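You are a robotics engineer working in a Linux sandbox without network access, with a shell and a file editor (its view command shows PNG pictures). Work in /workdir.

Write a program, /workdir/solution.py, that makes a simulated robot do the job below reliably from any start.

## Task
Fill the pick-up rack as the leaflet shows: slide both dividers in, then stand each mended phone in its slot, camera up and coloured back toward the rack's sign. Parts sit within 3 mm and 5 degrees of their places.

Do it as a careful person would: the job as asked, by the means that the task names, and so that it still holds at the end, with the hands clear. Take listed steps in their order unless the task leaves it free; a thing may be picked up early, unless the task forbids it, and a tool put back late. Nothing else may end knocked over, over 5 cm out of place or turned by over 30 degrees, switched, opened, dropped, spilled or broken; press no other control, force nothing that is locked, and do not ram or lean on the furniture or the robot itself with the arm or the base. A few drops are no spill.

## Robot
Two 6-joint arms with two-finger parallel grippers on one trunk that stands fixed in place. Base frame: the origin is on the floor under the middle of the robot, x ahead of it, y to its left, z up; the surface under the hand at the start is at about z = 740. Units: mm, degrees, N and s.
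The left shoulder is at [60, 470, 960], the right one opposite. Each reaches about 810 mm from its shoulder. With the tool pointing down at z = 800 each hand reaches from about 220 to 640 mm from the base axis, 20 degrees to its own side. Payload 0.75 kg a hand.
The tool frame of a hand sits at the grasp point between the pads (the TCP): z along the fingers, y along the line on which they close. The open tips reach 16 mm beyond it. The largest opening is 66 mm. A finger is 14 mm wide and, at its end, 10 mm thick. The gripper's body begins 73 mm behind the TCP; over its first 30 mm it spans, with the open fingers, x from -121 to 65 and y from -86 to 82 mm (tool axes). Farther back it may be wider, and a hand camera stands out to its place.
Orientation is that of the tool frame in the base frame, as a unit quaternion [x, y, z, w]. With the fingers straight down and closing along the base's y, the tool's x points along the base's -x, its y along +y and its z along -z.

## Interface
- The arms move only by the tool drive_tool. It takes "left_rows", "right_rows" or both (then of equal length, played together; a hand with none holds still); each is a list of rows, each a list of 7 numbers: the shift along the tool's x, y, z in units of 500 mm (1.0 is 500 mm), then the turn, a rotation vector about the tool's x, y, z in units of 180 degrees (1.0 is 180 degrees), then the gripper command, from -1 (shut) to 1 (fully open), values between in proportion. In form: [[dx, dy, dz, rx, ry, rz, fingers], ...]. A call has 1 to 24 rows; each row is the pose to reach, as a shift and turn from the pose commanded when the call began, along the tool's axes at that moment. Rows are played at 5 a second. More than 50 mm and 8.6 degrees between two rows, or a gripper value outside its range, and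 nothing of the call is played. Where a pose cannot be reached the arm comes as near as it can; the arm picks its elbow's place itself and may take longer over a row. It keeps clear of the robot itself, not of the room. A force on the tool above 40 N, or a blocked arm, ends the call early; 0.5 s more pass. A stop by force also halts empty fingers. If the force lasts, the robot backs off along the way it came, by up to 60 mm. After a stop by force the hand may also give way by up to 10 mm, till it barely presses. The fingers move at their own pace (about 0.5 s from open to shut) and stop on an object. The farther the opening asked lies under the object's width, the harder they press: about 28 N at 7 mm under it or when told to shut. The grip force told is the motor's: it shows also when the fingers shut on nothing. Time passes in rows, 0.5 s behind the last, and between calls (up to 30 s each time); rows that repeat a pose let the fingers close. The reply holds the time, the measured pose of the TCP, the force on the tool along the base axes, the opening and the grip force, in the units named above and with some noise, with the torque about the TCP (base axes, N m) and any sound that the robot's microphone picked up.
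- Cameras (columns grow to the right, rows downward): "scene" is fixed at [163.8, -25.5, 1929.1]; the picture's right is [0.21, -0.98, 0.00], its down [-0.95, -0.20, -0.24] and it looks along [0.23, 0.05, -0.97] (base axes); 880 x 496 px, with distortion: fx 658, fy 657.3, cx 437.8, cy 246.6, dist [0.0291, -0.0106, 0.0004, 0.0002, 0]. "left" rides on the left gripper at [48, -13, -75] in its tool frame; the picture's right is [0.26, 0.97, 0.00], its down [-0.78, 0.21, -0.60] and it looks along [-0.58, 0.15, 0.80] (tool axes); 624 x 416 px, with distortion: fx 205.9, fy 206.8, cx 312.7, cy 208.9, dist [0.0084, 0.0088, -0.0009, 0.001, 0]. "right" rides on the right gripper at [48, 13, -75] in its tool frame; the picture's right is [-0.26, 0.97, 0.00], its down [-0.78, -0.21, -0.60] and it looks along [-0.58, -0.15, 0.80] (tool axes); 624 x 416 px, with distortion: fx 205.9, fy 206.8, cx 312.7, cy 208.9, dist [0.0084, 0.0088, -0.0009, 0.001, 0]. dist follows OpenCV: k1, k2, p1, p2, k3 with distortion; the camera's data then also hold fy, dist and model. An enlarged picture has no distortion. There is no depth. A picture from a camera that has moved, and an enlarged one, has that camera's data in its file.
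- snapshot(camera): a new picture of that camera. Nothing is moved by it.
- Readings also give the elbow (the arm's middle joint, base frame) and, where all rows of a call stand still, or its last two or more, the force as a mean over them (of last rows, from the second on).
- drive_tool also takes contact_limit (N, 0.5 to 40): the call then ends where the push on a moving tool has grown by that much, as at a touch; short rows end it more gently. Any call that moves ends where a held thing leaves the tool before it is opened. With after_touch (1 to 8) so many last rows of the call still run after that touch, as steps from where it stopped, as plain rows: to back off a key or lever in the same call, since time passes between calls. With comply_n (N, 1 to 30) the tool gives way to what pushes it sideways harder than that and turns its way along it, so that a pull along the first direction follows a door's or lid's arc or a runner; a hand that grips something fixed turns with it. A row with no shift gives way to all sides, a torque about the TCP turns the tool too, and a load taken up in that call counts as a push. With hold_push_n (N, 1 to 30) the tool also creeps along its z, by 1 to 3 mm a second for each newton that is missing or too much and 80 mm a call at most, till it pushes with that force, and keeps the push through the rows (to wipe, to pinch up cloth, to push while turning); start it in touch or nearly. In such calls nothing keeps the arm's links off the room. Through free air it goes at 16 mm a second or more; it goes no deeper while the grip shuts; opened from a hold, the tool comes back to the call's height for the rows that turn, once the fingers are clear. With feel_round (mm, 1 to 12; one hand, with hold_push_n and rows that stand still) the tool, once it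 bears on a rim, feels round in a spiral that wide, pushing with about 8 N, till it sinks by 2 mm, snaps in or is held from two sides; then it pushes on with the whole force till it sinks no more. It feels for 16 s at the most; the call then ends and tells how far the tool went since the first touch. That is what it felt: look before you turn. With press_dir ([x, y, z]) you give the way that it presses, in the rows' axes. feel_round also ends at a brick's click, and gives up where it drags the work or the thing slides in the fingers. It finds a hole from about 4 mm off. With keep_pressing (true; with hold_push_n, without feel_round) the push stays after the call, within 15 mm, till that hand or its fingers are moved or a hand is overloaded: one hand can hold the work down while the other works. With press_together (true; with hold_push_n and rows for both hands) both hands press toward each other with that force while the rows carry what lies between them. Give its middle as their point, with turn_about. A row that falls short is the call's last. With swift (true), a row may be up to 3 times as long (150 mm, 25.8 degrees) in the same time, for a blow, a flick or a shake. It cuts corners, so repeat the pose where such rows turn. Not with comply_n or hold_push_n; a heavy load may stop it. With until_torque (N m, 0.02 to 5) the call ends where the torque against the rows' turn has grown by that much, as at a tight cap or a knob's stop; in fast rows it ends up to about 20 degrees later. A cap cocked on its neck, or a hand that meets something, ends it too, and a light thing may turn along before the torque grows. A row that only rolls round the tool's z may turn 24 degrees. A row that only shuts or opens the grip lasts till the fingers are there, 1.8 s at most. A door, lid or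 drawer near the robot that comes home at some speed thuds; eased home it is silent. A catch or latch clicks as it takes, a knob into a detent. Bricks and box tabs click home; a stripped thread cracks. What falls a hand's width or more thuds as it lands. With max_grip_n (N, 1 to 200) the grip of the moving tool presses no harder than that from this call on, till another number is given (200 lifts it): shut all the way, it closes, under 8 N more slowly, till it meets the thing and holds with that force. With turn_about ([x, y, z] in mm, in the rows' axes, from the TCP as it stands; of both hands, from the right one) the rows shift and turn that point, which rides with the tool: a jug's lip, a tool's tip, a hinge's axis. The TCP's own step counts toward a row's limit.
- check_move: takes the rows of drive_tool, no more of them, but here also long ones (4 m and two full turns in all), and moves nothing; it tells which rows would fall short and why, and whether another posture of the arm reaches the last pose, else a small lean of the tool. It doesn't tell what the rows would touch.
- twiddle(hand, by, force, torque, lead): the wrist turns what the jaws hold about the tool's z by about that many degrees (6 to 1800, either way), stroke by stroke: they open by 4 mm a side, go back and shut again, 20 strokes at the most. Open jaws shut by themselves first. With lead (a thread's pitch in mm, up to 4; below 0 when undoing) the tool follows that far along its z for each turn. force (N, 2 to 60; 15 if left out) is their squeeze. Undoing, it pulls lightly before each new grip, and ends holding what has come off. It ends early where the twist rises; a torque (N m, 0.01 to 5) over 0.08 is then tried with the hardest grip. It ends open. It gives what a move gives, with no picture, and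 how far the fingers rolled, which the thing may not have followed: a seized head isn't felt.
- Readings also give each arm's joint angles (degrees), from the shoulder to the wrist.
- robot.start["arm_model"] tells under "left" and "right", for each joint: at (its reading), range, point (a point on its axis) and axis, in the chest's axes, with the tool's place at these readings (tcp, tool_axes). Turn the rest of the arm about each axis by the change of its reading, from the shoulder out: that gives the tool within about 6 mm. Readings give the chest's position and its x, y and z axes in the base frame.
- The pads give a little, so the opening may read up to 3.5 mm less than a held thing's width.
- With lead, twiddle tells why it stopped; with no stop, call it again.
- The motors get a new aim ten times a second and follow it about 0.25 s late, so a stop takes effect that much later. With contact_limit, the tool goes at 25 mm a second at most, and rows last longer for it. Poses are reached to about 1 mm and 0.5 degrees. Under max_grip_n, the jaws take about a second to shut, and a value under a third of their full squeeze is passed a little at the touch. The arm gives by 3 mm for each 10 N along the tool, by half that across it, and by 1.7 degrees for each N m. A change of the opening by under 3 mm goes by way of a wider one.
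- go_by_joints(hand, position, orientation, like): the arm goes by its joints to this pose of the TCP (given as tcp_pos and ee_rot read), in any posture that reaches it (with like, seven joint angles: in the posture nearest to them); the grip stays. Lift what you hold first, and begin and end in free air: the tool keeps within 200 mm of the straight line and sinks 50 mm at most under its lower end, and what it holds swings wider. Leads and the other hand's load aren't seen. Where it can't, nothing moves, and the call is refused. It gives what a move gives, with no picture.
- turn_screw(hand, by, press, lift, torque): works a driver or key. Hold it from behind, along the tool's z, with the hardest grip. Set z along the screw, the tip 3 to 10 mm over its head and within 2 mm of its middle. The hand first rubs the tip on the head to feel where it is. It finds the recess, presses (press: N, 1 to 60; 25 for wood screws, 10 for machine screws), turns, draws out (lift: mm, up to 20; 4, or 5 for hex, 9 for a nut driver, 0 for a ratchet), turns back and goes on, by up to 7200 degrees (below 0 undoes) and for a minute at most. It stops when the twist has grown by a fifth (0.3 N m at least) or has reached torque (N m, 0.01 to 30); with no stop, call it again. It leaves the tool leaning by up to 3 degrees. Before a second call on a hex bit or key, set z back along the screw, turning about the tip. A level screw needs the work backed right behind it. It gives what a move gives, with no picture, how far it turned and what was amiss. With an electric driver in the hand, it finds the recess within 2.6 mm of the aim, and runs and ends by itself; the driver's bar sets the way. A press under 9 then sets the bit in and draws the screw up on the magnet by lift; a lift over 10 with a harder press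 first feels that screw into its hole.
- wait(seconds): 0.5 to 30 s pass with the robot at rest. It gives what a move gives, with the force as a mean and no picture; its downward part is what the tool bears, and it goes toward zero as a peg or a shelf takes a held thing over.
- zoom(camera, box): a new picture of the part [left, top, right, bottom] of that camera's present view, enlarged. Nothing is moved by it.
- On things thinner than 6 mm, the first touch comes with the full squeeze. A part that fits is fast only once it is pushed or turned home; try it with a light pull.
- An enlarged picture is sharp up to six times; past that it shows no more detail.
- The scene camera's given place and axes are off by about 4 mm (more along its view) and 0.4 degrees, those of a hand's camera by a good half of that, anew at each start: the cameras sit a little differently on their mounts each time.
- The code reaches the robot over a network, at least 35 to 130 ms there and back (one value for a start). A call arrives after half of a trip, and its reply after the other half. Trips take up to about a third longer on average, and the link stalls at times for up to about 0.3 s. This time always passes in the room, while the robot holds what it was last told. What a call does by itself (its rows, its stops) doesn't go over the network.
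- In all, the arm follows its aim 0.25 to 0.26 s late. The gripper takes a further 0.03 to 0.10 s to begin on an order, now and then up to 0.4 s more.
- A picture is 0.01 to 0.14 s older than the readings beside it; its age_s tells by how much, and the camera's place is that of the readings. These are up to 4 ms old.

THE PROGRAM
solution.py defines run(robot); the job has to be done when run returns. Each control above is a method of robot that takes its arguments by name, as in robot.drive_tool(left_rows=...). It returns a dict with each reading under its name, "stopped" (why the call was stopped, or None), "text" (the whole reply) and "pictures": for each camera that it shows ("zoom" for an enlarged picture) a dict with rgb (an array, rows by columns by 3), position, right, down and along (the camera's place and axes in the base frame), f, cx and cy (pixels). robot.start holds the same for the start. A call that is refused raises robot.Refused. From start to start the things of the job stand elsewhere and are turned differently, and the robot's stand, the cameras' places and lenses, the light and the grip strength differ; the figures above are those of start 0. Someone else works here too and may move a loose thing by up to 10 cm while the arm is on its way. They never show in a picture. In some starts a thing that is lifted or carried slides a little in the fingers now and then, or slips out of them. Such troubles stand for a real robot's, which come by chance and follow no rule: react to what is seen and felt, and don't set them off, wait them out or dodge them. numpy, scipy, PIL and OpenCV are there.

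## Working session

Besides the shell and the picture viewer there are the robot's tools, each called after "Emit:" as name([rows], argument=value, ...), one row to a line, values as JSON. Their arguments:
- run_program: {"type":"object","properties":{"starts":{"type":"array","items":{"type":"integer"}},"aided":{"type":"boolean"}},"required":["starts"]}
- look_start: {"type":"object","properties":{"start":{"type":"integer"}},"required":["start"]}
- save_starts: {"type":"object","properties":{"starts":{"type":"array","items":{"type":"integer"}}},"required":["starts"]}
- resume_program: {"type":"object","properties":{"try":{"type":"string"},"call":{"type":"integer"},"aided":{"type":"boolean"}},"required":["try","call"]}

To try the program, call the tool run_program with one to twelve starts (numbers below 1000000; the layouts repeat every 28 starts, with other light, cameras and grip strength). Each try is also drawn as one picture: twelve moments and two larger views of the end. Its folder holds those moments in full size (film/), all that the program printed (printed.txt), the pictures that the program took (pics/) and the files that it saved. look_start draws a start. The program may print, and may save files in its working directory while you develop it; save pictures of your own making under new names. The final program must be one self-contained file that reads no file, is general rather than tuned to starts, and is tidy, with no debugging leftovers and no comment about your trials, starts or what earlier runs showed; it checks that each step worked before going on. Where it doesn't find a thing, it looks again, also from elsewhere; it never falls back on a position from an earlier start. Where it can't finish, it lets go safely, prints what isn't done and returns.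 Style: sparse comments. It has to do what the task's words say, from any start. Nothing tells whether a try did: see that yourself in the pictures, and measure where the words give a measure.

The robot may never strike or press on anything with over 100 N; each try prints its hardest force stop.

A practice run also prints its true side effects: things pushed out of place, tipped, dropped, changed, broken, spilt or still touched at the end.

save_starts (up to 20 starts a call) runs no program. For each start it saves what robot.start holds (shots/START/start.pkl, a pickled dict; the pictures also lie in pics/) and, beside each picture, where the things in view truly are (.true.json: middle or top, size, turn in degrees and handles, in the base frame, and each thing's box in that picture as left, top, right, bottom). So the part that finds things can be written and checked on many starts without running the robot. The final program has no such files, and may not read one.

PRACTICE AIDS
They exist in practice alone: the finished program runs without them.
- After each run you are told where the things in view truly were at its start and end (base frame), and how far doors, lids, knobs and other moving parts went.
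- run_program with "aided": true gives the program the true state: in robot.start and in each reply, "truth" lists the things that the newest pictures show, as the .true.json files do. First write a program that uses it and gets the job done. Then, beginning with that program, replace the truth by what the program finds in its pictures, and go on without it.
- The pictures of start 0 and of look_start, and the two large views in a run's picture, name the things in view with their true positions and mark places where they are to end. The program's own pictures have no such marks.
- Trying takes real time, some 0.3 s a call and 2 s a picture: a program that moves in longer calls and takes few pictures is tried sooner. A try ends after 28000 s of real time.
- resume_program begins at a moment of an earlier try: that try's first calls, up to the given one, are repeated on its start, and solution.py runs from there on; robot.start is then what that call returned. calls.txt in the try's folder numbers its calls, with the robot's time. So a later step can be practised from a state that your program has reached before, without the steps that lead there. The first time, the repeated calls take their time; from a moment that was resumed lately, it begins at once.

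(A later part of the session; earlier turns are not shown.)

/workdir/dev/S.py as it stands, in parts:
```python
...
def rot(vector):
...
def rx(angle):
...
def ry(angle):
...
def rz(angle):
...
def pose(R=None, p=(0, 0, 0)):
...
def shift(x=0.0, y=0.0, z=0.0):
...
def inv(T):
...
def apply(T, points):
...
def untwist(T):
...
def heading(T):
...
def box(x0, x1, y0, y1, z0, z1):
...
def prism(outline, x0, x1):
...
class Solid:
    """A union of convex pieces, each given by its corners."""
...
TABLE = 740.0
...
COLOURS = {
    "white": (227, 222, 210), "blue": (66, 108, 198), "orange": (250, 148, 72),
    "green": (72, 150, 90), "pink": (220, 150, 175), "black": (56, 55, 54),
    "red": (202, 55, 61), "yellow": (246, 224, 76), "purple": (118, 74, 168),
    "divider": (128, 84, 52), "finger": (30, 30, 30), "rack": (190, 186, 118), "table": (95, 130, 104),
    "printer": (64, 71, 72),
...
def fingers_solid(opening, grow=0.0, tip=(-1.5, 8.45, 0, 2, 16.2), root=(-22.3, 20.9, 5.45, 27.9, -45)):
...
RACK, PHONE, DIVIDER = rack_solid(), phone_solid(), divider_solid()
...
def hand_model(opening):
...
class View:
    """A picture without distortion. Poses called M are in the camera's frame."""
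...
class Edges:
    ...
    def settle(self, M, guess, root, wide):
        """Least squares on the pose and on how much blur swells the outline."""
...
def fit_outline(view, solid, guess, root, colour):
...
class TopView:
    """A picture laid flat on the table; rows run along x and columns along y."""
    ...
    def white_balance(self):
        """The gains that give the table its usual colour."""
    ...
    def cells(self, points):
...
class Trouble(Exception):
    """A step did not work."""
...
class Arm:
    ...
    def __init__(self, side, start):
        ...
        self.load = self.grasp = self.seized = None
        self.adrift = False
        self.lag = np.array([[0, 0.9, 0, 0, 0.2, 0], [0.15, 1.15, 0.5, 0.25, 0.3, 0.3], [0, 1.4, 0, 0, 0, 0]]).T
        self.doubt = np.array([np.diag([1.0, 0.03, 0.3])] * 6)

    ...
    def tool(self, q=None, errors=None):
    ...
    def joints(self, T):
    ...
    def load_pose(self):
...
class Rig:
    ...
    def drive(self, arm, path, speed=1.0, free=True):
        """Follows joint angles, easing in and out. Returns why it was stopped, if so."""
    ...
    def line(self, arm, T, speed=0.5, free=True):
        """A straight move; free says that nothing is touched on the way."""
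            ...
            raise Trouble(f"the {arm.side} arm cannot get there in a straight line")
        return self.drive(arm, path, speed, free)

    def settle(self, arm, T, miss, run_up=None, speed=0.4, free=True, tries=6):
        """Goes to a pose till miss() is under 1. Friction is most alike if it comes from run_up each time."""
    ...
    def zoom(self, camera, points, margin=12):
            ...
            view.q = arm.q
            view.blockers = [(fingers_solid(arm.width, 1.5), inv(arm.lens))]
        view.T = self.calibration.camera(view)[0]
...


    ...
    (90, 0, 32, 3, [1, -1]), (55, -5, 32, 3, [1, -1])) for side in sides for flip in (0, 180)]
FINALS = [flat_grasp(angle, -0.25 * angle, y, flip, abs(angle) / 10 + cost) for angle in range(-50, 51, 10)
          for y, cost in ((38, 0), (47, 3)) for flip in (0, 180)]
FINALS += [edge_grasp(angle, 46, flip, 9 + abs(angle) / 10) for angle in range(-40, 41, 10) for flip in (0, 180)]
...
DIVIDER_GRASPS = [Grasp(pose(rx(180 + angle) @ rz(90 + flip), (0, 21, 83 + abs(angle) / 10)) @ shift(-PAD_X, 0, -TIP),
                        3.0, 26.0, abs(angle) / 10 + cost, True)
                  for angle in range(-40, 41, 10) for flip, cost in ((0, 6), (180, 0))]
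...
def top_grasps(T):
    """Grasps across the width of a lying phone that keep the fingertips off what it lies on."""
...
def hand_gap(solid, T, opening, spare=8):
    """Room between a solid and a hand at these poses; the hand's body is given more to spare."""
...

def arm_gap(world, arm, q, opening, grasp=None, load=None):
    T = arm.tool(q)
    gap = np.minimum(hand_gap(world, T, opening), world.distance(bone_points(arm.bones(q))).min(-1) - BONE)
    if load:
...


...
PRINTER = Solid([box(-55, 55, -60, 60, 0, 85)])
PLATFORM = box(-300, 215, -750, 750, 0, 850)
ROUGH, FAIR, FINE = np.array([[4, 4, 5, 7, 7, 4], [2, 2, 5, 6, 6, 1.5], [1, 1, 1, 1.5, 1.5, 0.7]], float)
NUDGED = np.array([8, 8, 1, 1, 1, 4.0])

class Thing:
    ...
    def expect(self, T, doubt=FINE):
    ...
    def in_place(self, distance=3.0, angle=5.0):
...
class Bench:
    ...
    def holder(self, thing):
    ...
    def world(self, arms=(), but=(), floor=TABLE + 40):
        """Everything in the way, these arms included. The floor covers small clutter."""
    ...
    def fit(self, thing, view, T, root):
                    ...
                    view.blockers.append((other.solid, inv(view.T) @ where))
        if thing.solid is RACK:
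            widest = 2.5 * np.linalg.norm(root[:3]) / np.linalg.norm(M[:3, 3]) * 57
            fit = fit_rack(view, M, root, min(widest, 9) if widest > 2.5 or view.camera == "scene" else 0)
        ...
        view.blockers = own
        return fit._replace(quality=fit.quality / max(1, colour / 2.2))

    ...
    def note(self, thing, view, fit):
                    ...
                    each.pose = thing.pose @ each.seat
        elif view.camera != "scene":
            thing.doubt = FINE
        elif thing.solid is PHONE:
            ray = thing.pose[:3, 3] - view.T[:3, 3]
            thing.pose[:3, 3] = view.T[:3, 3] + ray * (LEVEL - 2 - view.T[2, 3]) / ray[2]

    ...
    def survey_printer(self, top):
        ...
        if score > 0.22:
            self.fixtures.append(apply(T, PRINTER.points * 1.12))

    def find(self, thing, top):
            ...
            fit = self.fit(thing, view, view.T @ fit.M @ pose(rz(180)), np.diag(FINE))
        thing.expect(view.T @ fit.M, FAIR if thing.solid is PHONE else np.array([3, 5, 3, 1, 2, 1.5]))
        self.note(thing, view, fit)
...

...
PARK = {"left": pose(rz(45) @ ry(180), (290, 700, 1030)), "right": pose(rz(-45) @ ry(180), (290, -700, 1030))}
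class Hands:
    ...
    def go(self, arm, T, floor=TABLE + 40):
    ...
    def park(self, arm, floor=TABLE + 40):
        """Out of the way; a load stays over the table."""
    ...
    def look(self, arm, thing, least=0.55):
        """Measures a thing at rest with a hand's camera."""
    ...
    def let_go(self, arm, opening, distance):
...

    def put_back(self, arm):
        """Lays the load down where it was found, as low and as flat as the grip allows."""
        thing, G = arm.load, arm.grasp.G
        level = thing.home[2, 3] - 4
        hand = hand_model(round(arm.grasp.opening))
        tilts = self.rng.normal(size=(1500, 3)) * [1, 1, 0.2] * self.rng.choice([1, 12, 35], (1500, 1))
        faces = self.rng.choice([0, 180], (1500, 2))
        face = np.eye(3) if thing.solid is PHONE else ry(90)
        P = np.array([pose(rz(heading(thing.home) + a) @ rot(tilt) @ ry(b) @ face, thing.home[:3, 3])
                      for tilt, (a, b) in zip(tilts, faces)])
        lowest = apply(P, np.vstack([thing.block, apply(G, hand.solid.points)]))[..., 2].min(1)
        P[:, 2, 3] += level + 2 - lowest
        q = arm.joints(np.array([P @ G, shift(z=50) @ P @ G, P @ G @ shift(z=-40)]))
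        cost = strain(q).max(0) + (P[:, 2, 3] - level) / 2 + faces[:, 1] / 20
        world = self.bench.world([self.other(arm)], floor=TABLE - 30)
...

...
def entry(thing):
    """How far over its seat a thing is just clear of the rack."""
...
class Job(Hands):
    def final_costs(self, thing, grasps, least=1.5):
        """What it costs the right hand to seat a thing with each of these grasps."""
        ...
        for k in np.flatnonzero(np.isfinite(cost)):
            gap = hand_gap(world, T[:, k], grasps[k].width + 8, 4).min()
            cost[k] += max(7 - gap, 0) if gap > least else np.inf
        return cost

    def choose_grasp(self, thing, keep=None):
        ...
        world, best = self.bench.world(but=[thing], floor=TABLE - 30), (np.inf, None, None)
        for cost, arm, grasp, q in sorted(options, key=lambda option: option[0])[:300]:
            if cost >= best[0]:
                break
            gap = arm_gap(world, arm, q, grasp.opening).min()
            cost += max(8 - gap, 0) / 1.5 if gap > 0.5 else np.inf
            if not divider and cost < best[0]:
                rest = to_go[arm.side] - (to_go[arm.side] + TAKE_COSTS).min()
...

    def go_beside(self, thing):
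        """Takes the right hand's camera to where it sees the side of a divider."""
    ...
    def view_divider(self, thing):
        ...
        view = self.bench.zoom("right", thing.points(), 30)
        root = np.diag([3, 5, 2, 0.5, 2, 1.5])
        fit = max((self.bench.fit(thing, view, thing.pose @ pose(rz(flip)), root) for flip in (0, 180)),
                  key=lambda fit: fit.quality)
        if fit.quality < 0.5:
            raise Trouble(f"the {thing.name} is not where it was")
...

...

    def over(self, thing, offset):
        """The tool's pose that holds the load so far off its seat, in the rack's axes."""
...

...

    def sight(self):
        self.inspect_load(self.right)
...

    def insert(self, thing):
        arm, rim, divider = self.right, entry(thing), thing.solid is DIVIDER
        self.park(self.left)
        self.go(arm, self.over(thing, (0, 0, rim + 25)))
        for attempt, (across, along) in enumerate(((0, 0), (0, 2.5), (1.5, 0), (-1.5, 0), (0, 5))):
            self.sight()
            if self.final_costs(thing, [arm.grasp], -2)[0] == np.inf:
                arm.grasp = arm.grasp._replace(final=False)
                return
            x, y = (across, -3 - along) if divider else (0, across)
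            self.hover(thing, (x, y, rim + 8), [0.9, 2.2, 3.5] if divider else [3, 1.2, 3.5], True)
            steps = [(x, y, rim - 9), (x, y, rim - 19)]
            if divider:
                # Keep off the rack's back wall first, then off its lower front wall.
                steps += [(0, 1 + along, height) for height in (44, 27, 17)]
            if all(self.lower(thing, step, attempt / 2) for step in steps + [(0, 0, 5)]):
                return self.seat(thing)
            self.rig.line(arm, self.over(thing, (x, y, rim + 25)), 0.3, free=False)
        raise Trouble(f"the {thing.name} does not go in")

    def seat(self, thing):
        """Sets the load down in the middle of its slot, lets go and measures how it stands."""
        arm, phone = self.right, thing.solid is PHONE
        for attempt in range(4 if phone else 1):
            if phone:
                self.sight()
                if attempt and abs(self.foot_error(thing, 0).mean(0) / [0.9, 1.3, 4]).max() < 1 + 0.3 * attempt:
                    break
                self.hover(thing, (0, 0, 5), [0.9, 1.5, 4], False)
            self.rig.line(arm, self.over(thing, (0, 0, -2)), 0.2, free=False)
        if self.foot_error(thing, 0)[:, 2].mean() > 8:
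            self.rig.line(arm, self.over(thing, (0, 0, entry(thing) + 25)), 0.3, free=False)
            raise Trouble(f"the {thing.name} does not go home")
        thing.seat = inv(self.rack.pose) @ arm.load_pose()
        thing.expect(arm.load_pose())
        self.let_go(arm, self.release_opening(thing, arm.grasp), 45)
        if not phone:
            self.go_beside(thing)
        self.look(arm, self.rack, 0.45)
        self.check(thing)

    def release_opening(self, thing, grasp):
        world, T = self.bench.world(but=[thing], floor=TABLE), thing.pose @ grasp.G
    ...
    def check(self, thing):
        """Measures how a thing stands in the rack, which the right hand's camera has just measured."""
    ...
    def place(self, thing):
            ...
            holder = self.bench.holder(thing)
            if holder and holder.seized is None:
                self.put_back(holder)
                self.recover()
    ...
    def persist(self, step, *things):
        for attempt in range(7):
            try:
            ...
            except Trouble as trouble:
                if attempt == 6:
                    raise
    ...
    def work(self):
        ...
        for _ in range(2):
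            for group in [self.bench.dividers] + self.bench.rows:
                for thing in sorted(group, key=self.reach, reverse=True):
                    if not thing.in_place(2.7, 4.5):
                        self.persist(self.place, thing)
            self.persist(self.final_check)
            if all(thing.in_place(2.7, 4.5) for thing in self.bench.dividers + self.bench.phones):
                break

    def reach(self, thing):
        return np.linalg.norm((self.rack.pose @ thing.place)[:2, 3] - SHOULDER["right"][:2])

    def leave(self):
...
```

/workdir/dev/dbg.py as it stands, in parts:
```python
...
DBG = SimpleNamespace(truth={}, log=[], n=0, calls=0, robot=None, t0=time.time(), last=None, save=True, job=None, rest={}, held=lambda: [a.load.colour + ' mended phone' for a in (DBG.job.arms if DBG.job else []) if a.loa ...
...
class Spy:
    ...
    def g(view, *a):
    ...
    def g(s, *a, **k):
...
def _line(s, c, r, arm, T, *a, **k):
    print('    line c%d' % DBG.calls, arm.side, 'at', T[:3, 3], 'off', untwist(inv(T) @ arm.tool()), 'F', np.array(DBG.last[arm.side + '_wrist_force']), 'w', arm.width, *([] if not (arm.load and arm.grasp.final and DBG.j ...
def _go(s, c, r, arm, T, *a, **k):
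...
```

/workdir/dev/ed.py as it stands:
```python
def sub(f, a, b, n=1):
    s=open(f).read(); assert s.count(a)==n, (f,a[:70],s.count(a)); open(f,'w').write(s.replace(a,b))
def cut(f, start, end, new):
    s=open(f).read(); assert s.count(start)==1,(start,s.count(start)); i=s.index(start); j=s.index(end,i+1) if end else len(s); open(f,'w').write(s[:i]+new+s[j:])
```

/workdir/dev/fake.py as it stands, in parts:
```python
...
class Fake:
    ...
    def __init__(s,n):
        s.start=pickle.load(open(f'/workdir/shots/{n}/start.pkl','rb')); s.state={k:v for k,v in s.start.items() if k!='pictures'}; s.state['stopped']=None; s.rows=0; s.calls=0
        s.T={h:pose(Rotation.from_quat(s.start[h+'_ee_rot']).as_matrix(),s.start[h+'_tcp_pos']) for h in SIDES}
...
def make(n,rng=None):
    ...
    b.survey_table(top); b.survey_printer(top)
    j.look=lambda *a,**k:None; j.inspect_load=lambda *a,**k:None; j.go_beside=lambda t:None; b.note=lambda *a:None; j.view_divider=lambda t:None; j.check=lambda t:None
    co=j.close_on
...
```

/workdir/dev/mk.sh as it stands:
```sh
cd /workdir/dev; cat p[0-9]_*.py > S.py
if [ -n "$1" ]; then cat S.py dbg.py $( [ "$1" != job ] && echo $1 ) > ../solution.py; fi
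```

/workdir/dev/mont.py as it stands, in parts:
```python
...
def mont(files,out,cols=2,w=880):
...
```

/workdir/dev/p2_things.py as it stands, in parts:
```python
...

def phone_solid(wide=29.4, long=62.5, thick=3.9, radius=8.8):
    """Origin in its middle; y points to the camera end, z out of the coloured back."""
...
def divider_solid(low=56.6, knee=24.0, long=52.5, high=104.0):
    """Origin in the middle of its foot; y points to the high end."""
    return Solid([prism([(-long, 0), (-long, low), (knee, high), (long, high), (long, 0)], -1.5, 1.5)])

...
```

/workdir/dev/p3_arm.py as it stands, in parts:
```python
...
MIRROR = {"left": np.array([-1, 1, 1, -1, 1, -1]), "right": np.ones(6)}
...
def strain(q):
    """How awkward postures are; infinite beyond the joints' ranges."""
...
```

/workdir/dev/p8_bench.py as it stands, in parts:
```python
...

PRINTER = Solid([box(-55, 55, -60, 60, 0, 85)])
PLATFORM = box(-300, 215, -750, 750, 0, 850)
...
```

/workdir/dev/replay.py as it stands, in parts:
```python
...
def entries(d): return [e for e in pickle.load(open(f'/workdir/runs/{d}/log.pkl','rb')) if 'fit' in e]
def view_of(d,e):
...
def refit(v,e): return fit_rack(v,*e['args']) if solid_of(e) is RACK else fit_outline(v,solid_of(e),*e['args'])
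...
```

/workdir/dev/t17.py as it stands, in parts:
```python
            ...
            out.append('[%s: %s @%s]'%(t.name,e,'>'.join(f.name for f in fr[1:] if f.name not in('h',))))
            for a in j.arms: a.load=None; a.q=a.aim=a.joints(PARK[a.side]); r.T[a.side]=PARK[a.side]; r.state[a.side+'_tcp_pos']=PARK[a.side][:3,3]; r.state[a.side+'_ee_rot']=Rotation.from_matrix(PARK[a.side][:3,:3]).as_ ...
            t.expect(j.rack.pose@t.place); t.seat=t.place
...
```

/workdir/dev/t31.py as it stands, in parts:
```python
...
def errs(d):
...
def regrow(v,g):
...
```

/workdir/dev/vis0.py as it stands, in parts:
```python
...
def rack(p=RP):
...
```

View /workdir/pics/m.png

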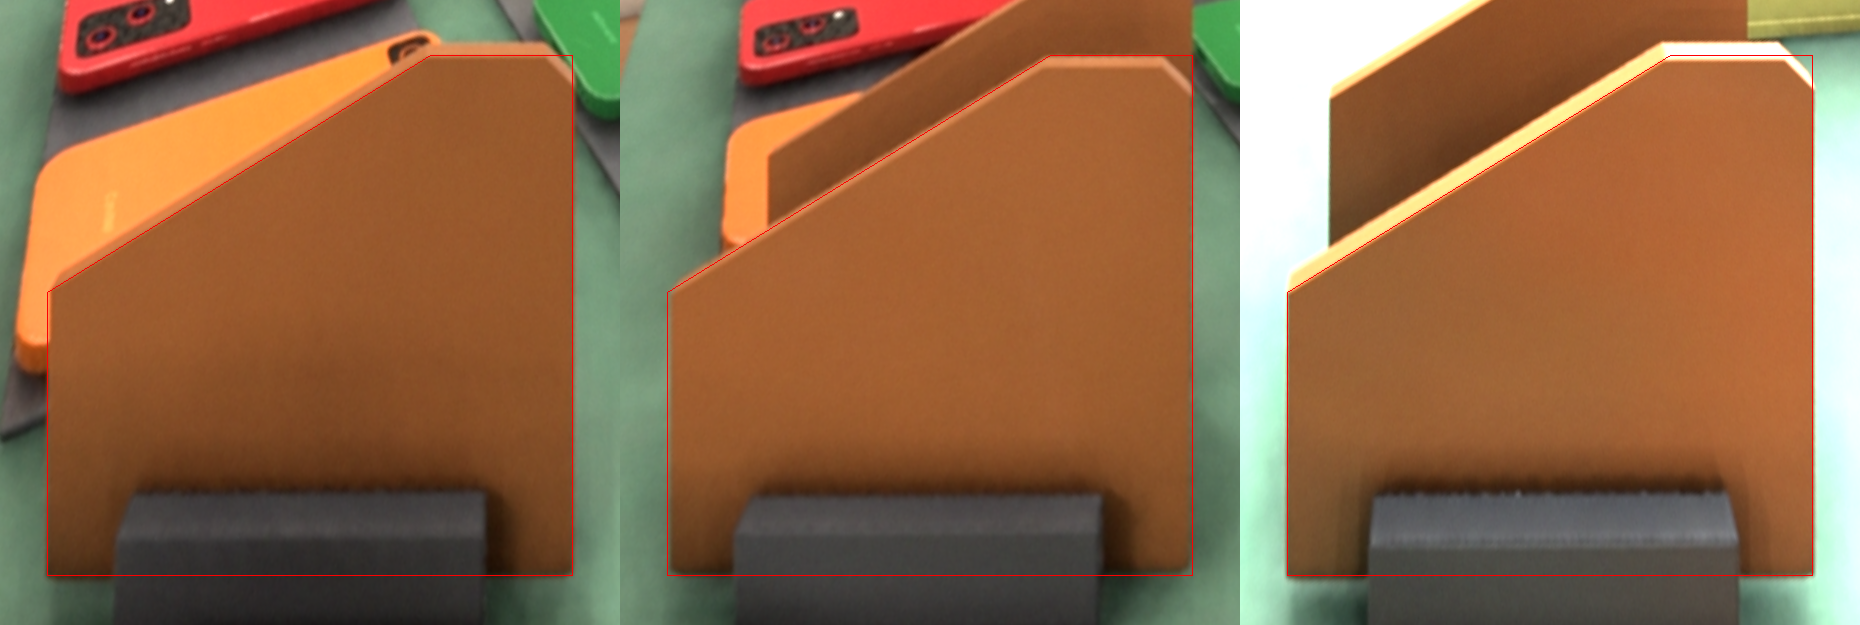

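```bash
cd /workdir/dev; mkdir -p old/v4; cp p[0-9]_*.py old/v4/; python3 - <<'E'
from ed import *
sub('p2_things.py','thick=3.9','thick=3.5')
sub('p2_things.py','''    return Solid([prism([(-long, 0), (-long, low), (knee, high), (long, high), (long, 0)], -1.5, 1.5)])''',
'''    outline = [(-long, 0), (-long, low), (knee, high), (long - 6, high), (long, high - 6), (long, 0)]
    return Solid([prism(outline, -1.5, 1.5)])''')
E
sh mk.sh; cat > t35.py <<'E'
from t31 import *
for d in ['015_start1','015_start5','015_start10']:
    E=errs(d); rack=np.zeros(3)
    for e in entries(d):
        if e['n'] not in E: continue
        cam,name,err,t0,t1=E[e['n']]
        if cam=='right' and 'divider' in name and e['fit'][0][2,3]<200 and e['args'][1][1,1]>3 and e['T'][2,3]>900:
            v=view_of(d,e); w=regrow(v,0.6); 
            if w>12: continue
            f=refit(v,e); T=v.T@f.M; T0=v.T@e['fit'][0]; mid=[0,0,52]
            lean=lambda T: np.degrees(np.arcsin(T[2,1]))
            print(d[-7:],e['n'],'old %.2f %s lean %.1f'%(e['fit'][1],(err@T0[:3,:3]).round(1),lean(T0)),'new %.2f %s lean %.1f'%(f.quality,((err+apply(T,mid)-apply(T0,mid))@T[:3,:3]).round(1),lean(T)),'true',t1,'sd',np.sqrt(np.diag(inv(f.information+1e-3*np.eye(6))))[[1,2,3]].round(1))
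E
python3 t35.py | sed -e 's/  */ /g'
```

```text
_start1 81 old 0.76 [-0.5 -3.9 0.2] lean 1.3 new 0.79 [-0.4 -3.2 0.7] lean 0.1 true 1 sd [1.9 5.6 1.1]
_start1 83 old 0.76 [-1.1 -1.9 1.8] lean -0.1 new 0.78 [-1. -1.4 2.7] lean -1.3 true 2 sd [2.1 5.4 1.2]
_start1 86 old 0.78 [-0.7 -2.7 1.9] lean -2.1 new 0.79 [-0.6 -1.9 2.9] lean -3.2 true 4 sd [2.1 5.4 1.2]
_start1 89 old 0.77 [-0.9 -1.1 0.7] lean -2.6 new 0.77 [-0.8 -0.4 2. ] lean -3.9 true 5 sd [2.7 5.7 1.5]
_start1 92 old 0.75 [-0.7 1. -4. ] lean -10.5 new 0.76 [-0.7 -0.6 0.8] lean -17.5 true 20 sd [5.1 6.3 2.7]
_start1 95 old 0.80 [-1.6 -2.4 -1.6] lean -10.9 new 0.79 [-1.7 -0. 0.5] lean -12.1 true 18 sd [14.1 9.8 8. ]
_start5 172 old 0.75 [1.4 1.6 1.9] lean -0.2 new 0.75 [1.4 1.3 0.5] lean 0.1 true 1 sd [0.8 3.5 0.5]
_start5 174 old 0.63 [0.5 2. 4.3] lean -1.2 new 0.72 [0.9 1. 3.9] lean 0.1 true 1 sd [0.8 3.6 0.5]
_start5 183 old 0.79 [ 0.8 -0.9 1.7] lean 1.3 new 0.76 [ 1. -0.1 2.2] lean -0.1 true 3 sd [2.3 6. 1.3]
_start5 185 old 0.79 [ 0.6 -1.9 2.6] lean 0.4 new 0.75 [ 0.8 -1.3 3.7] lean -0.8 true 2 sd [2.3 6.1 1.5]
_start5 188 old 0.77 [ 0.2 -0.5 0.6] lean -0.3 new 0.73 [ 0.4 -1.6 3.1] lean -3.7 true 4 sd [2.9 6.5 1.8]
_start5 191 old 0.78 [ 0.2 -1.3 4.3] lean -1.7 new 0.75 [ 0.4 -0.3 4.2] lean -3.1 true 4 sd [2.6 6.4 1.7]
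_start5 194 old 0.76 [ 0.7 -1.8 2.8] lean -8.6 new 0.69 [ 0.8 -0.4 3.8] lean -10.4 true 13 sd [4.1 6.6 2.4]
_start5 197 old 0.76 [ 1. -1. 2.5] lean 0.7 new 0.70 [1.1 0.2 4. ] lean -0.8 true 7 sd [5.3 7. 3.3]
_start5 220 old 0.74 [ 0.2 -2.6 1.8] lean -5.4 new 0.68 [ 0.1 -0.5 3.2] lean -6.2 true 12 sd [7.5 8. 4.5]
_start5 223 old 0.73 [ 0.4 -3.2 2.1] lean -6.7 new 0.67 [ 0.3 -0.9 3.5] lean -8.1 true 13 sd [16.9 11. 10. ]
start10 106 old 0.76 [-1.3 0.4 -0.2] lean -0.6 new 0.84 [-1.4 0.4 -0. ] lean -0.6 true 1 sd [0.6 3. 0.4]
start10 108 old 0.63 [-0.2 2.7 2.9] lean -1.4 new 0.75 [-0.2 1.6 1.7] lean 0.3 true 1 sd [0.6 3.1 0.4]
start10 117 old 0.74 [-1.4 0.1 0.2] lean -0.0 new 0.84 [-1.4 -0.1 0.2] lean -0.0 true 2 sd [0.7 3.1 0.4]
start10 119 old 0.62 [0.2 2.7 1.8] lean -0.9 new 0.77 [0.4 1.8 0.9] lean 0.5 true 1 sd [0.7 3.1 0.4]
```

```bash
cd /workdir/dev; python3 - <<'E'
from ed import *
sub('p6_control.py','fingers_solid(arm.width, 1.5)','fingers_solid(arm.width, 0.6)')
sub('p6_control.py','''        self.adrift = False
        self.lag =''','''        self.adrift, self.drags = False, [6.0]
        self.lag =''')
sub('p6_control.py','''        return self.drive(arm, path, speed, free)
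''','''        stopped = self.drive(arm, path, speed, free)
        if free and start[2, 3] - T[2, 3] > 8:
            arm.drags = arm.drags[-5:] + [arm.upward_force]
        return stopped
''')
sub('p7_plan.py','''def arm_gap(world, arm, q, opening, grasp=None, load=None):
    T = arm.tool(q)
    gap = np.minimum(hand_gap(world, T, opening),''','''def arm_gap(world, arm, q, opening, grasp=None, load=None, spare=8):
    T = arm.tool(q)
    gap = np.minimum(hand_gap(world, T, opening, spare),''')
sub('p7_plan.py','3.0, 26.0, abs(angle) / 10 + cost, True)','3.0, 26.0, abs(angle) / 10 + max(angle, 0) / 10 + cost, True)')
sub('p7_plan.py','''for angle in range(-50, 51, 10)
          for y, cost in ((38, 0), (47, 3)) for flip in (0, 180)]''','''for angle in range(-50, 51, 10)
          for y, cost in ((38, 0), (47, 3), (51, 8)) for flip in (0, 180)]''')
sub('p8_bench.py','''PLATFORM =''','''STAND = Solid([box(-7, 7, -37, 37, -4, 16)])
PLATFORM =''')
sub('p8_bench.py','''        if thing.solid is RACK:
            widest''','''        if thing.solid is DIVIDER and thing.seat is None and not self.holder(thing):
            view.blockers.append((STAND, M))
        if thing.solid is RACK:
            widest''')
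sub('p8_bench.py','''fit.quality / max(1, colour / 2.2))''','''fit.quality / max(1, colour / (4 if self.holder(thing) else 2.2)))''')
sub('p8_bench.py','''        elif view.camera != "scene":
            thing.doubt = FINE
        elif thing.solid is PHONE:
''','''        elif thing.solid is DIVIDER:
            # In its stand a divider's foot is level.
            level = pose(rx(-np.degrees(np.arcsin(thing.pose[2, 1]))))
            thing.pose = thing.pose @ shift(z=80) @ level @ shift(z=-80)
            thing.doubt = STANDING * (1 if view.camera == "scene" else 0.5)
        elif view.camera != "scene":
            thing.doubt = FINE
        else:
''')
sub('p8_bench.py','''NUDGED = np.array([8, 8, 1, 1, 1, 4.0])''','''NUDGED, STANDING = np.array([[8, 8, 1, 1, 1, 4], [4, 5, 3, 0.3, 2.5, 2]], float)''')
sub('p8_bench.py','''thing.expect(view.T @ fit.M, FAIR if thing.solid is PHONE else np.array([3, 5, 3, 1, 2, 1.5]))''','''thing.expect(view.T @ fit.M, FAIR)''')
sub('p8_bench.py','apply(T, PRINTER.points * 1.12)','apply(T, PRINTER.points * [1.12, 1.12, 1])')
sub('p9_job.py','''        root = np.diag([3, 5, 2, 0.5, 2, 1.5])
        fit = max((self.bench.fit(thing, view, thing.pose @ pose(rz(flip)), root) for flip in (0, 180)),
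                  key=lambda fit: fit.quality)
        if fit.quality < 0.5:''','''        fit = max((self.bench.fit(thing, view, thing.pose @ pose(rz(flip)), np.diag(STANDING)) for flip in (0, 180)),
                  key=lambda fit: fit.quality)
        if fit.quality < 0.45:''')
cut('p9_job.py','    def put_back(self, arm):','        q = arm.joints(np.array([P @ G, shift(z=50)','''    def put_back(self, arm):
        """Sets the load down where it was found, as low and as level as the grip allows."""
        thing, G = arm.load, arm.grasp.G
        if thing.solid is DIVIDER:
            P = thing.home @ np.array([pose(rx(lean)) for lean in range(-40, 41, 4)])
        else:
            tilts = self.rng.normal(size=(1500, 3)) * [1, 1, 0.2] * self.rng.choice([1, 12, 35], (1500, 1))
            P = np.array([pose(rz(heading(thing.home) + a) @ rot(tilt) @ ry(b), thing.home[:3, 3])
                          for tilt, (a, b) in zip(tilts, self.rng.choice([0, 180], (1500, 2)))])
        level, hand = apply(thing.home, thing.block)[:, 2].min(), hand_model(round(arm.grasp.opening))
        P[:, 2, 3] += level + 2 - apply(P, np.vstack([thing.block, apply(G, hand.solid.points)]))[..., 2].min(1)
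''')
sub('p9_job.py','(P[:, 2, 3] - level) / 2 + faces[:, 1] / 20','(P[:, 2, 3] - level) / 2 + 9 * (P[:, 2, 2] < 0)')
sub('p9_job.py','''        for cost, arm, grasp, q in sorted(options, key=lambda option: option[0])[:300]:
            if cost >= best[0]:
                break
            gap = arm_gap(world, arm, q, grasp.opening).min()
            cost += max(8 - gap, 0) / 1.5 if gap > 0.5 else np.inf
''','''        for cost, arm, grasp, q in sorted(options, key=lambda option: option[0]):
            if cost >= best[0]:
                break
            gap = arm_gap(world, arm, q, grasp.opening).min()
            if gap < 0.5 and arm_gap(world, arm, q, grasp.opening, spare=1).min() < 0.5:
                continue
            cost += max(8 - gap, 0) / 1.5 + 3 * max(2 - gap, 0)
''')
sub('p9_job.py','''            gap = hand_gap(world, T[:, k], grasps[k].width + 8, 4).min()
            cost[k] += max(7 - gap, 0) if gap > least else np.inf''','''            gap = hand_gap(world, T[:, k], grasps[k].width + 8, 4).min()
            cost[k] += max(7 - gap, 0) + 5 * max(2 - gap, 0) if gap > least else np.inf''')
sub('p9_job.py','least=1.5):','least=-1.5):')
cut('p9_job.py','    def over(self, thing, offset):','    def sight(self):','''    def over(self, thing, offset, lean=0.0):
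        """The tool's pose that holds the load so far off its seat, in the rack's axes, leaning toward the sign."""
        return self.rack.pose @ shift(*offset) @ thing.place @ pose(rx(lean)) @ self.right.grasp.G

    def foot_error(self, thing, T):
        """How far the ends of the load's foot are from where this pose of the tool would have them."""
        foot = np.array([[0, -52, 0], [0, 52, 0]] if thing.solid is DIVIDER else [[-22, -62.5, 0], [22, -62.5, 0]])
        foot = apply(inv(self.right.grasp.G), foot)
        return (apply(self.right.tool(), foot) - apply(T, foot)) @ self.rack.pose[:3, :3]

    def hover(self, thing, T, tolerance, free):
        self.rig.settle(self.right, T, lambda: abs(self.foot_error(thing, T) / tolerance).max(), shift(z=11) @ T,
                        0.3, free)

    def lower(self, thing, T, patience):
        """One step down; False if the load bears on something. Long steps against a rim would tip the rack."""
        self.rig.line(self.right, T, 0.25, free=False)
        short = self.foot_error(thing, T)[:, 2].mean() - patience
        return short < (2.5 if self.right.upward_force > max(self.right.drags) + 3 else 7.5)

''')
cut('p9_job.py','    def insert(self, thing):','    def release_opening','''    def insert(self, thing):
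        arm, rim, divider = self.right, entry(thing), thing.solid is DIVIDER
        self.park(self.left)
        self.go(arm, self.over(thing, (0, 0, rim + 25)))
        for attempt, (across, along) in enumerate(((0, 0), (0, 1.5), (1.5, 1), (-1.5, 2), (0, 3))):
            self.sight()
            if self.final_costs(thing, [arm.grasp], -4)[0] == np.inf:
                arm.grasp = arm.grasp._replace(final=False)
                return
            if divider:
                # It clears the back wall, then rides down it, leaning so that its toe clears the front wall.
                lean = 2.5 + along
                steps = [self.over(thing, (across, -3 - along, rim + z), lean) for z in (6, -10, -18)]
                steps += [self.over(thing, (0, 2 + along, z), lean) for z in (52, 33, 26, 18)]
                steps.append(self.over(thing, (0, 0, 6), 1))
            else:
                steps = [self.over(thing, (0, across, z)) for z in (rim + 8, rim - 8, rim - 16)]
                steps.append(self.over(thing, (0, 0, 6)))
            self.hover(thing, steps[0], [0.9, 2.2, 3.5] if divider else [3, 1.2, 3.5], True)
            if all(self.lower(thing, step, attempt / 2) for step in steps[1:]):
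                return self.seat(thing)
            self.rig.line(arm, shift(z=17) @ steps[0], 0.3, free=False)
        arm.grasp = arm.grasp._replace(final=not divider)
        raise Trouble(f"the {thing.name} does not go in")

    def seat(self, thing):
        """Sets the load down in the middle of its slot, lets go and measures how it stands."""
        arm, phone = self.right, thing.solid is PHONE

        def error():
            return self.foot_error(thing, self.over(thing, (0, 0, 0))).mean(0)

        for attempt in range(4 if phone else 1):
            if phone:
                self.sight()
                if attempt and abs(error() / [0.9, 1.3, 4]).max() < 1 + 0.3 * attempt:
                    break
                self.hover(thing, self.over(thing, (0, 0, 5)), [0.9, 1.5, 4], False)
            self.rig.line(arm, self.over(thing, (0, 0, -2.5)), 0.2, free=False)
        if error()[2] > 8:
            self.rig.line(arm, self.over(thing, (0, 0, entry(thing) + 25)), 0.3, free=False)
            raise Trouble(f"the {thing.name} does not go home")
        thing.seat = inv(self.rack.pose) @ arm.load_pose()
        thing.expect(arm.load_pose())
        self.let_go(arm, self.release_opening(thing, arm.grasp), 45)
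        if not phone:
            self.go_beside(thing)
        self.look(arm, self.rack, 0.45)
        self.check(thing)

''')
sub('p9_job.py','''            if holder and holder.seized is None:
                self.put_back''','''            if holder and (holder.seized is None or thing.solid is DIVIDER and not holder.grasp.final):
                self.put_back''')
cut('p9_job.py','''            for group in [self.bench.dividers] + self.bench.rows:''','''            self.persist(self.final_check)''','''            for group in [self.bench.dividers] + self.bench.rows:
                for thing in sorted(group, key=self.reach, reverse=True):
                    try:
                        if not thing.in_place(2.7, 4.5):
                            self.persist(self.place, thing)
                    except Trouble as trouble:
                        if thing.solid is DIVIDER:
                            raise
                        print(f"Leaving it for later: {trouble}.")
                        self.leave()
''')
sub('p9_job.py','for attempt in range(7):','for attempt in range(6):')
sub('p9_job.py','if attempt == 6:','if attempt == 5:')
sub('dbg.py',"DBG.job.foot_error(arm.load, 0).mean(0)]))","DBG.job.foot_error(arm.load, DBG.job.over(arm.load, (0, 0, 0))).mean(0)]))")
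sub('dbg.py',"'at', T[:3, 3], 'off', untwist(inv(T) @ arm.tool()), 'F'","'off', untwist(inv(T) @ arm.tool()), 'F'")
E
sh mk.sh; python3 - <<'E'
import sys; sys.path.insert(0,'/workdir/dev')
from S import *
print([(g.G[:3,2].round(2).tolist(),g.cost) for g in DIVIDER_GRASPS[1::2]][2:7])
E
(python3 t17.py 0 1 2 3 4 5 6 > /tmp/a.txt 2>&1 &) ; python3 t17.py 13 7 8 9 10 11 12; sleep 10; cat /tmp/a.txt
```

```text
[([0.0, -0.34, -0.94], 2.0), ([0.0, -0.17, -0.98], 1.0), ([0.0, -0.0, -1.0], 0.0), ([0.0, 0.17, -0.98], 2.0), ([0.0, 0.34, -0.94], 4.0)]
13 [right divider: the right divider does not come to its place @place] 0 1 1 1 1 1 2 2 1 1 rows 2404 calls 569 cpu 33
7 0 0 1 1 1 1 1 1 2 1 1 rows 1965 calls 332 cpu 22
8 [right divider: the right divider does not come to its place @place] 0 1 1 1 1 1 1 2 1 2 rows 2391 calls 555 cpu 32
0 0 0 1 1 1 1 1 1 1 1 1 rows 4096 calls 2235 cpu 43
1 0 0 1 1 1 1 1 1 2 1 1 rows 2265 calls 563 cpu 31Traceback (most recent call last):
  File "/workdir/dev/t17.py", line 13, in <module>
    try: j.place(t); out.append(str(cnt[0])+'E'*(j.right.grasp.width>20))
         ~~~~~~~^^^
  File "/workdir/dev/S.py", line 1780, in place
    self.hand_over(holder)
    ~~~~~~~~~~~~~~^^^^^^^^
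  File "/workdir/dev/t17.py", line 8, in h
    def h(*a): cnt[0]+=1; return ho(*a)
                                 ~~^^^^
  File "/workdir/dev/S.py", line 1641, in hand_over
    self.park(taker)
    ~~~~~~~~~^^^^^^^
  File "/workdir/dev/S.py", line 1367, in park
    self.go(arm, T, floor)
    ~~~~~~~^^^^^^^^^^^^^^^
  File "/workdir/dev/S.py", line 1355, in go
    if not self.rig.drive(arm, find_path(world, arm, arm.joints(T), over_table, self.rng), speed):
           ~~~~~~~~~~~~~~^^^^^^^^^^^^^^^^^^^^^^^^^^^^^^^^^^^^^^^^^^^^^^^^^^^^^^^^^^^^^^^^^^^^^^^^
  File "/workdir/dev/S.py", line 877, in drive
    stopped = self.send(arm, aims[chunk])
  File "/workdir/dev/S.py", line 841, in send
    reply = self.robot.drive_tool(**{arm.side + "_rows": rows})
  File "/workdir/dev/fake.py", line 21, in drive_tool
    d=apart(a,b); assert d[0]<50 and d[1]<8.6,d
                         ^^^^^^^^^^^^^^^^^^^^
AssertionError: (np.float64(349.4959928106509), np.float64(85.81863009249267))
```

```bash
cd /workdir/dev; python3 - <<'E'
from ed import *
sub('fake.py','j.check=lambda t:None','j.check=lambda t:(setattr(t,"seat",t.place),t.expect(b.rack.pose@t.place))')
sub('t17.py',"r.T[a.side]=PARK[a.side];","r.T[a.side]=PARK[a.side]; r.state[a.side+'_joint angles']=np.insert(a.q*MIRROR[a.side],2,0);")
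E
(python3 t17.py 0 1 2 3 4 5 6 > /tmp/a.txt 2>&1 &) ; python3 t17.py 13 7 8 9 10 11 12; sleep 10; cat /tmp/a.txt
```

```text
13 0 0 1 1 1 1 1 2 2 1 1 rows 2057 calls 339 cpu 39
7 0 0 1 1 1 1 1 1 2 1 1 rows 2016 calls 316 cpu 36
8 0 0 1 1 1 1 1 1 2 1 2 rows 2103 calls 417 cpu 43
9 0 0 1 1 1 [black phone: no way to take the black phone to its place @place>pick>choose_grasp] 1 2 2 1 1 rows 1836 calls 297 cpu 48
10 0 0 1 1 1 1 1 1 2 1 1 rows 1893 calls 307 cpu 29
11 0 0 1 3 1 3 1 2 2 2 1 rows 2429 calls 415 cpu 42
12 0 0 1 1 1 2 1 1 1 1 2 rows 1805 calls 308 cpu 21
0 0 0 1 1 1 1 1 1 1 1 1 rows 2225 calls 626 cpu 48
1 0 0 1 1 1 1 1 1 2 1 1 rows 1915 calls 304 cpu 33
2 0 0 1 1 1 1 1 3 2 2 1 rows 2163 calls 338 cpu 55
3 0 0 1 1 1 1 1 1 1 1 2 rows 1777 calls 294 cpu 30
4 0 0 2 1E 1 1 1 2 2 1 1 rows 2137 calls 376 cpu 36
5 0 0 1 1 1 1 1 1 2 1 1 rows 1912 calls 318 cpu 32
6 0 0 1 1 2 2 1 3 1 1 2 rows 2136 calls 369 cpu 28
```

```bash
cd /workdir/dev; cat > t36.py <<'E'
from fake import *
ims=[]
for n in 9,0,13,3,6,11:
    j,r=make(n); b=j.bench
    v=View(r.start['pictures']['scene']); v.image*=TopView(v).white_balance(); top=TopView(v)
    im=top.image[:,:,::-1].astype(np.uint8).copy()
    for f in b.fixtures: cv2.polylines(im,[cv2.convexHull((top.cells(f))[:,::-1].astype(np.int32))],True,(0,0,255))
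    im=np.ascontiguousarray(im[::-1,::-1]); cv2.putText(im,str(n),(5,20),0,.7,(0,0,255),2); ims.append(im)
    print(n,[f.mean(0) for f in b.fixtures],b.rows[1][2].pose[:3,3])
mont(ims,'/workdir/pics/m.png',2,800)
E
python3 t36.py
```

```text
9 [array([ 880.83, -175.83,  833.33]), array([897.75, 543.5 , 833.33]), array([600. , 335. , 782.5])] [607. 197. 750.]
0 [array([830.18, 139.82, 833.33]), array([582.5, 530. , 782.5])] [679. 368. 751.]
13 [array([866.88, -99.38, 833.33]), array([595. , 442.5, 782.5])] [570. 242. 753.]
3 [array([835.25, -75.75, 833.33]), array([580. , 542.5, 782.5])] [503. 413. 746.]
6 [array([ 884.17, -139.86,  833.33]), array([895.62, 504.69, 833.33]), array([592.5, 312.5, 782.5])] [640. 148. 754.]
11 [array([894.38,  47.08, 833.33]), array([635. , 377.5, 782.5])] [649. 118. 755.]
```

View /workdir/pics/m.png

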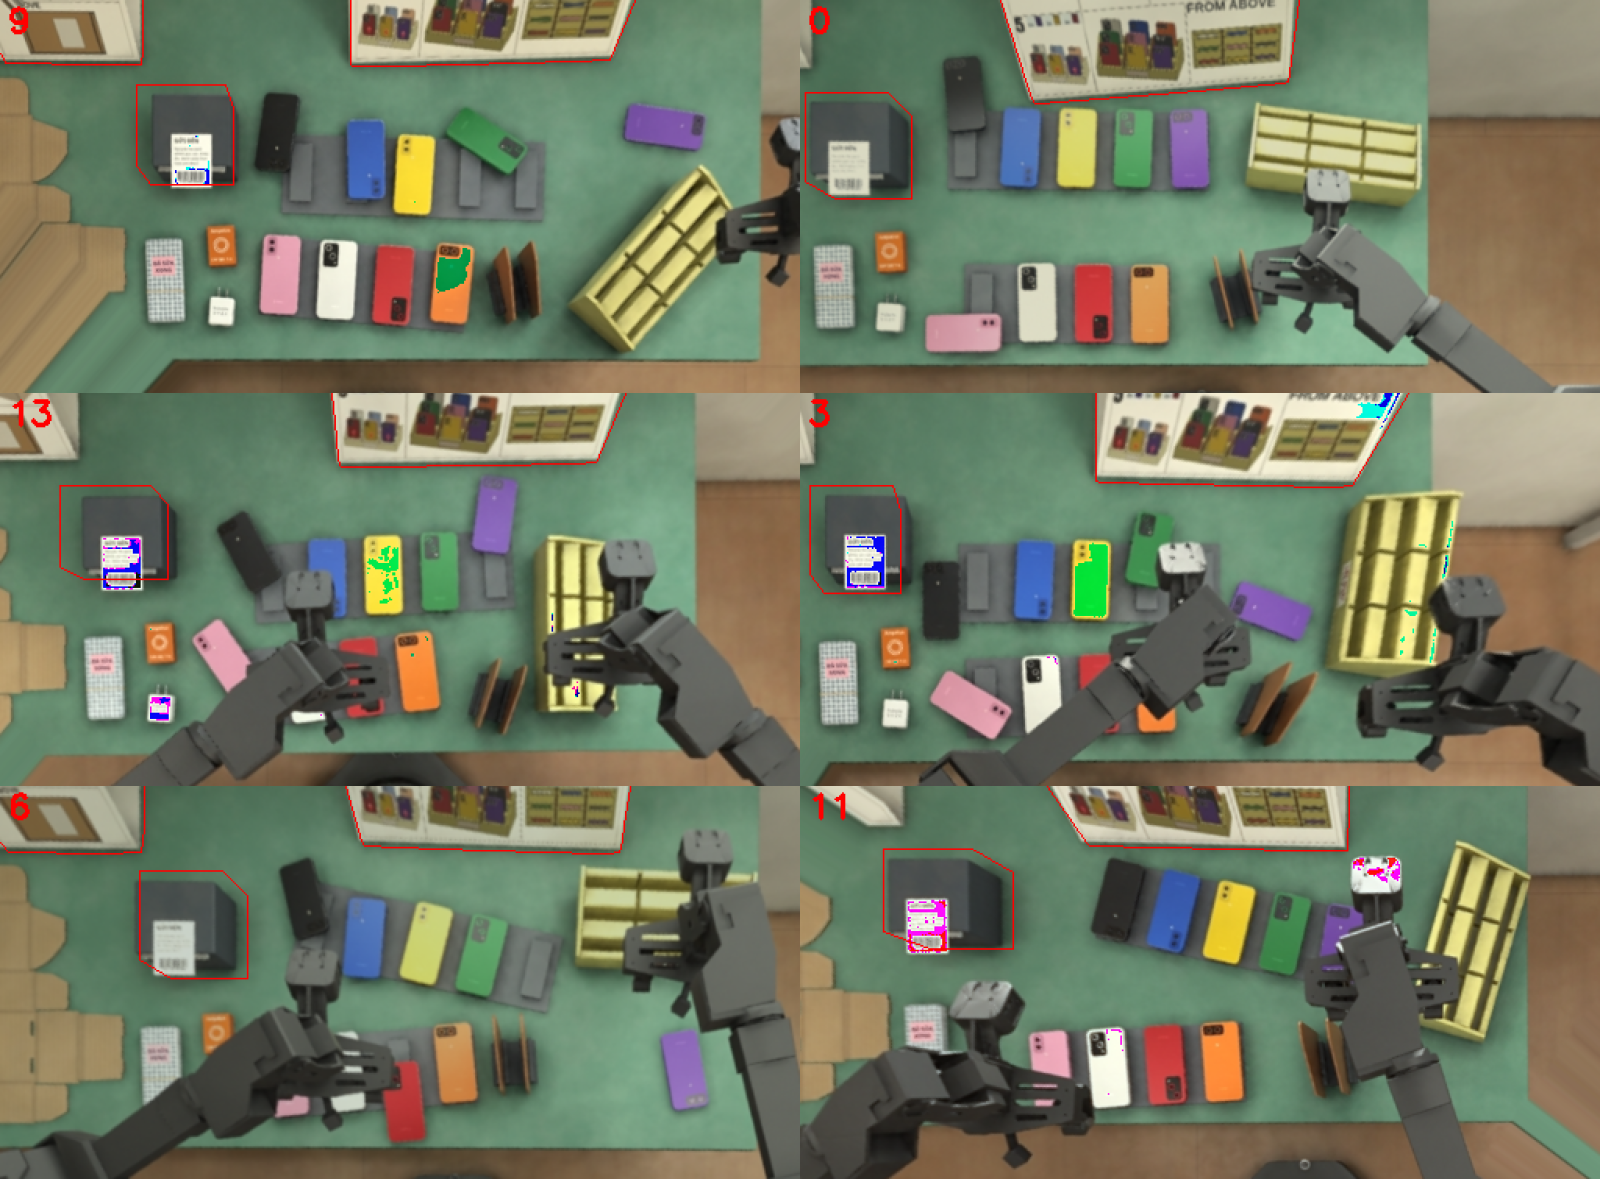

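```bash
cd /workdir/dev; cat > t37.py <<'E'
from fake import *
for n,c in (9,(590,325)),(13,(590,430)),(3,(580,520)),(6,(590,315)),(11,(630,380)),(0,(580,525)):
    r=Fake(n); v=View(r.start['pictures']['scene']); v.image*=TopView(v).white_balance()
    best=[]
    for a,b,h in product((50,53,56,59),(49,52,55,58),(60,66,72,78,84,90)):
        s=Solid([box(-a,a,-b,b,0,h)]); M=inv(v.T)@shift(*c,740) if not best else best[0][2]
        f=fit_outline(v,s,M,np.diag([8,8,.1,.05,.05,.5]),COLOURS['printer']); best.append((f.quality,(a,b,h),f.M))
        best.sort(key=lambda x:-x[0])
    print(n,[(round(q,2),d) for q,d,_ in best[:5]],(v.T@best[0][2])[:3,3],v.T[:3,3])
j,r=make(9); t=j.bench.rows[1][2]; print(t.pose.round(2)); G=top_grasps(t.pose); print(len(G))
w=j.bench.world(but=[t],floor=TABLE-30); T=t.pose@np.array([g.G for g in G]); q=j.left.joints(np.array([T,T@shift(z=-70)])); ok=np.isfinite(strain(q).max(0)); print(ok.sum())
print(np.sort(arm_gap(w,j.left,q[:,ok],66,spare=1).min(0))[-5:])
E
python3 t37.py
```

```text
9 [(np.float64(0.7), (53, 58, 66)), (np.float64(0.7), (53, 58, 78)), (np.float64(0.7), (53, 58, 72)), (np.float64(0.69), (53, 58, 84)), (np.float64(0.69), (53, 58, 60))] [597.36 319.71 740.01] [ 134.6   94.5 1954.1]
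13 [(np.float64(0.71), (59, 58, 72)), (np.float64(0.7), (59, 58, 78)), (np.float64(0.69), (53, 58, 78)), (np.float64(0.68), (56, 58, 72)), (np.float64(0.68), (59, 58, 66))] [583.94 420.55 740.  ] [ 293.6   29.  1808.9]
3 [(np.float64(0.71), (53, 58, 66)), (np.float64(0.69), (53, 58, 78)), (np.float64(0.69), (53, 58, 60)), (np.float64(0.68), (59, 58, 66)), (np.float64(0.68), (50, 58, 78))] [583.17 521.54 740.01] [ 160.4  320.8 1792.4]
6 [(np.float64(0.71), (53, 58, 72)), (np.float64(0.69), (59, 58, 72)), (np.float64(0.69), (53, 58, 78)), (np.float64(0.66), (59, 58, 78)), (np.float64(0.65), (50, 58, 78))] [593.58 326.71 740.01] [ 163.4 -224.7 1818.8]
11 [(np.float64(0.74), (59, 58, 72)), (np.float64(0.73), (53, 58, 66)), (np.float64(0.73), (53, 58, 72)), (np.float64(0.72), (59, 58, 78)), (np.float64(0.71), (56, 58, 72))] [626.19 385.72 740.  ] [ 240.3 -426.7 1807.5]
0 [(np.float64(0.72), (53, 58, 72)), (np.float64(0.71), (53, 58, 78)), (np.float64(0.68), (56, 58, 78)), (np.float64(0.67), (56, 58, 72)), (np.float64(0.66), (56, 58, 84))] [585.67 530.54 740.01] [ 163.8  -25.5 1929.1]
[[  0.15  -0.99   0.03 607.  ]
 [  0.97   0.16   0.21 197.  ]
 [ -0.21   0.     0.98 750.  ]
 [  0.     0.     0.     1.  ]]
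462
144
[-3.22 -3.18 -2.92 -2.13 -1.03]
```

```bash
cd /workdir/dev; python3 - <<'E'
from ed import *
sub('p8_bench.py','box(-55, 55, -60, 60, 0, 85)','box(-53, 53, -58, 58, 0, 74)')
sub('p8_bench.py','''            self.fixtures.append(apply(T, PRINTER.points * [1.12, 1.12, 1]))''','''            fit = fit_outline(top.view, PRINTER, inv(top.view.T) @ T, np.diag([9, 9, 0.1, 0.1, 0.1, 4]),
                              COLOURS["printer"])
            self.fixtures.append(apply(top.view.T @ fit.M, PRINTER.points * 1.04) if fit.quality > 0.5 else
                                 apply(T, PRINTER.points * 1.12))''')
E
sh mk.sh; sed -i 's/in 9,0,13,3,6,11:/in range(14):/; s/,2,800)/,4,480)/; s/print(n,.*//' t36.py; python3 t36.py; python3 t17.py 9 3
```

```text
9 0 0 1 1 1 [black phone: no way to take the black phone to its place @place>pick>choose_grasp] 1 2 2 1 1 rows 1834 calls 297 cpu 22
3 0 0 1 1 1 1 1 1 1 1 2 rows 1766 calls 295 cpu 12
```

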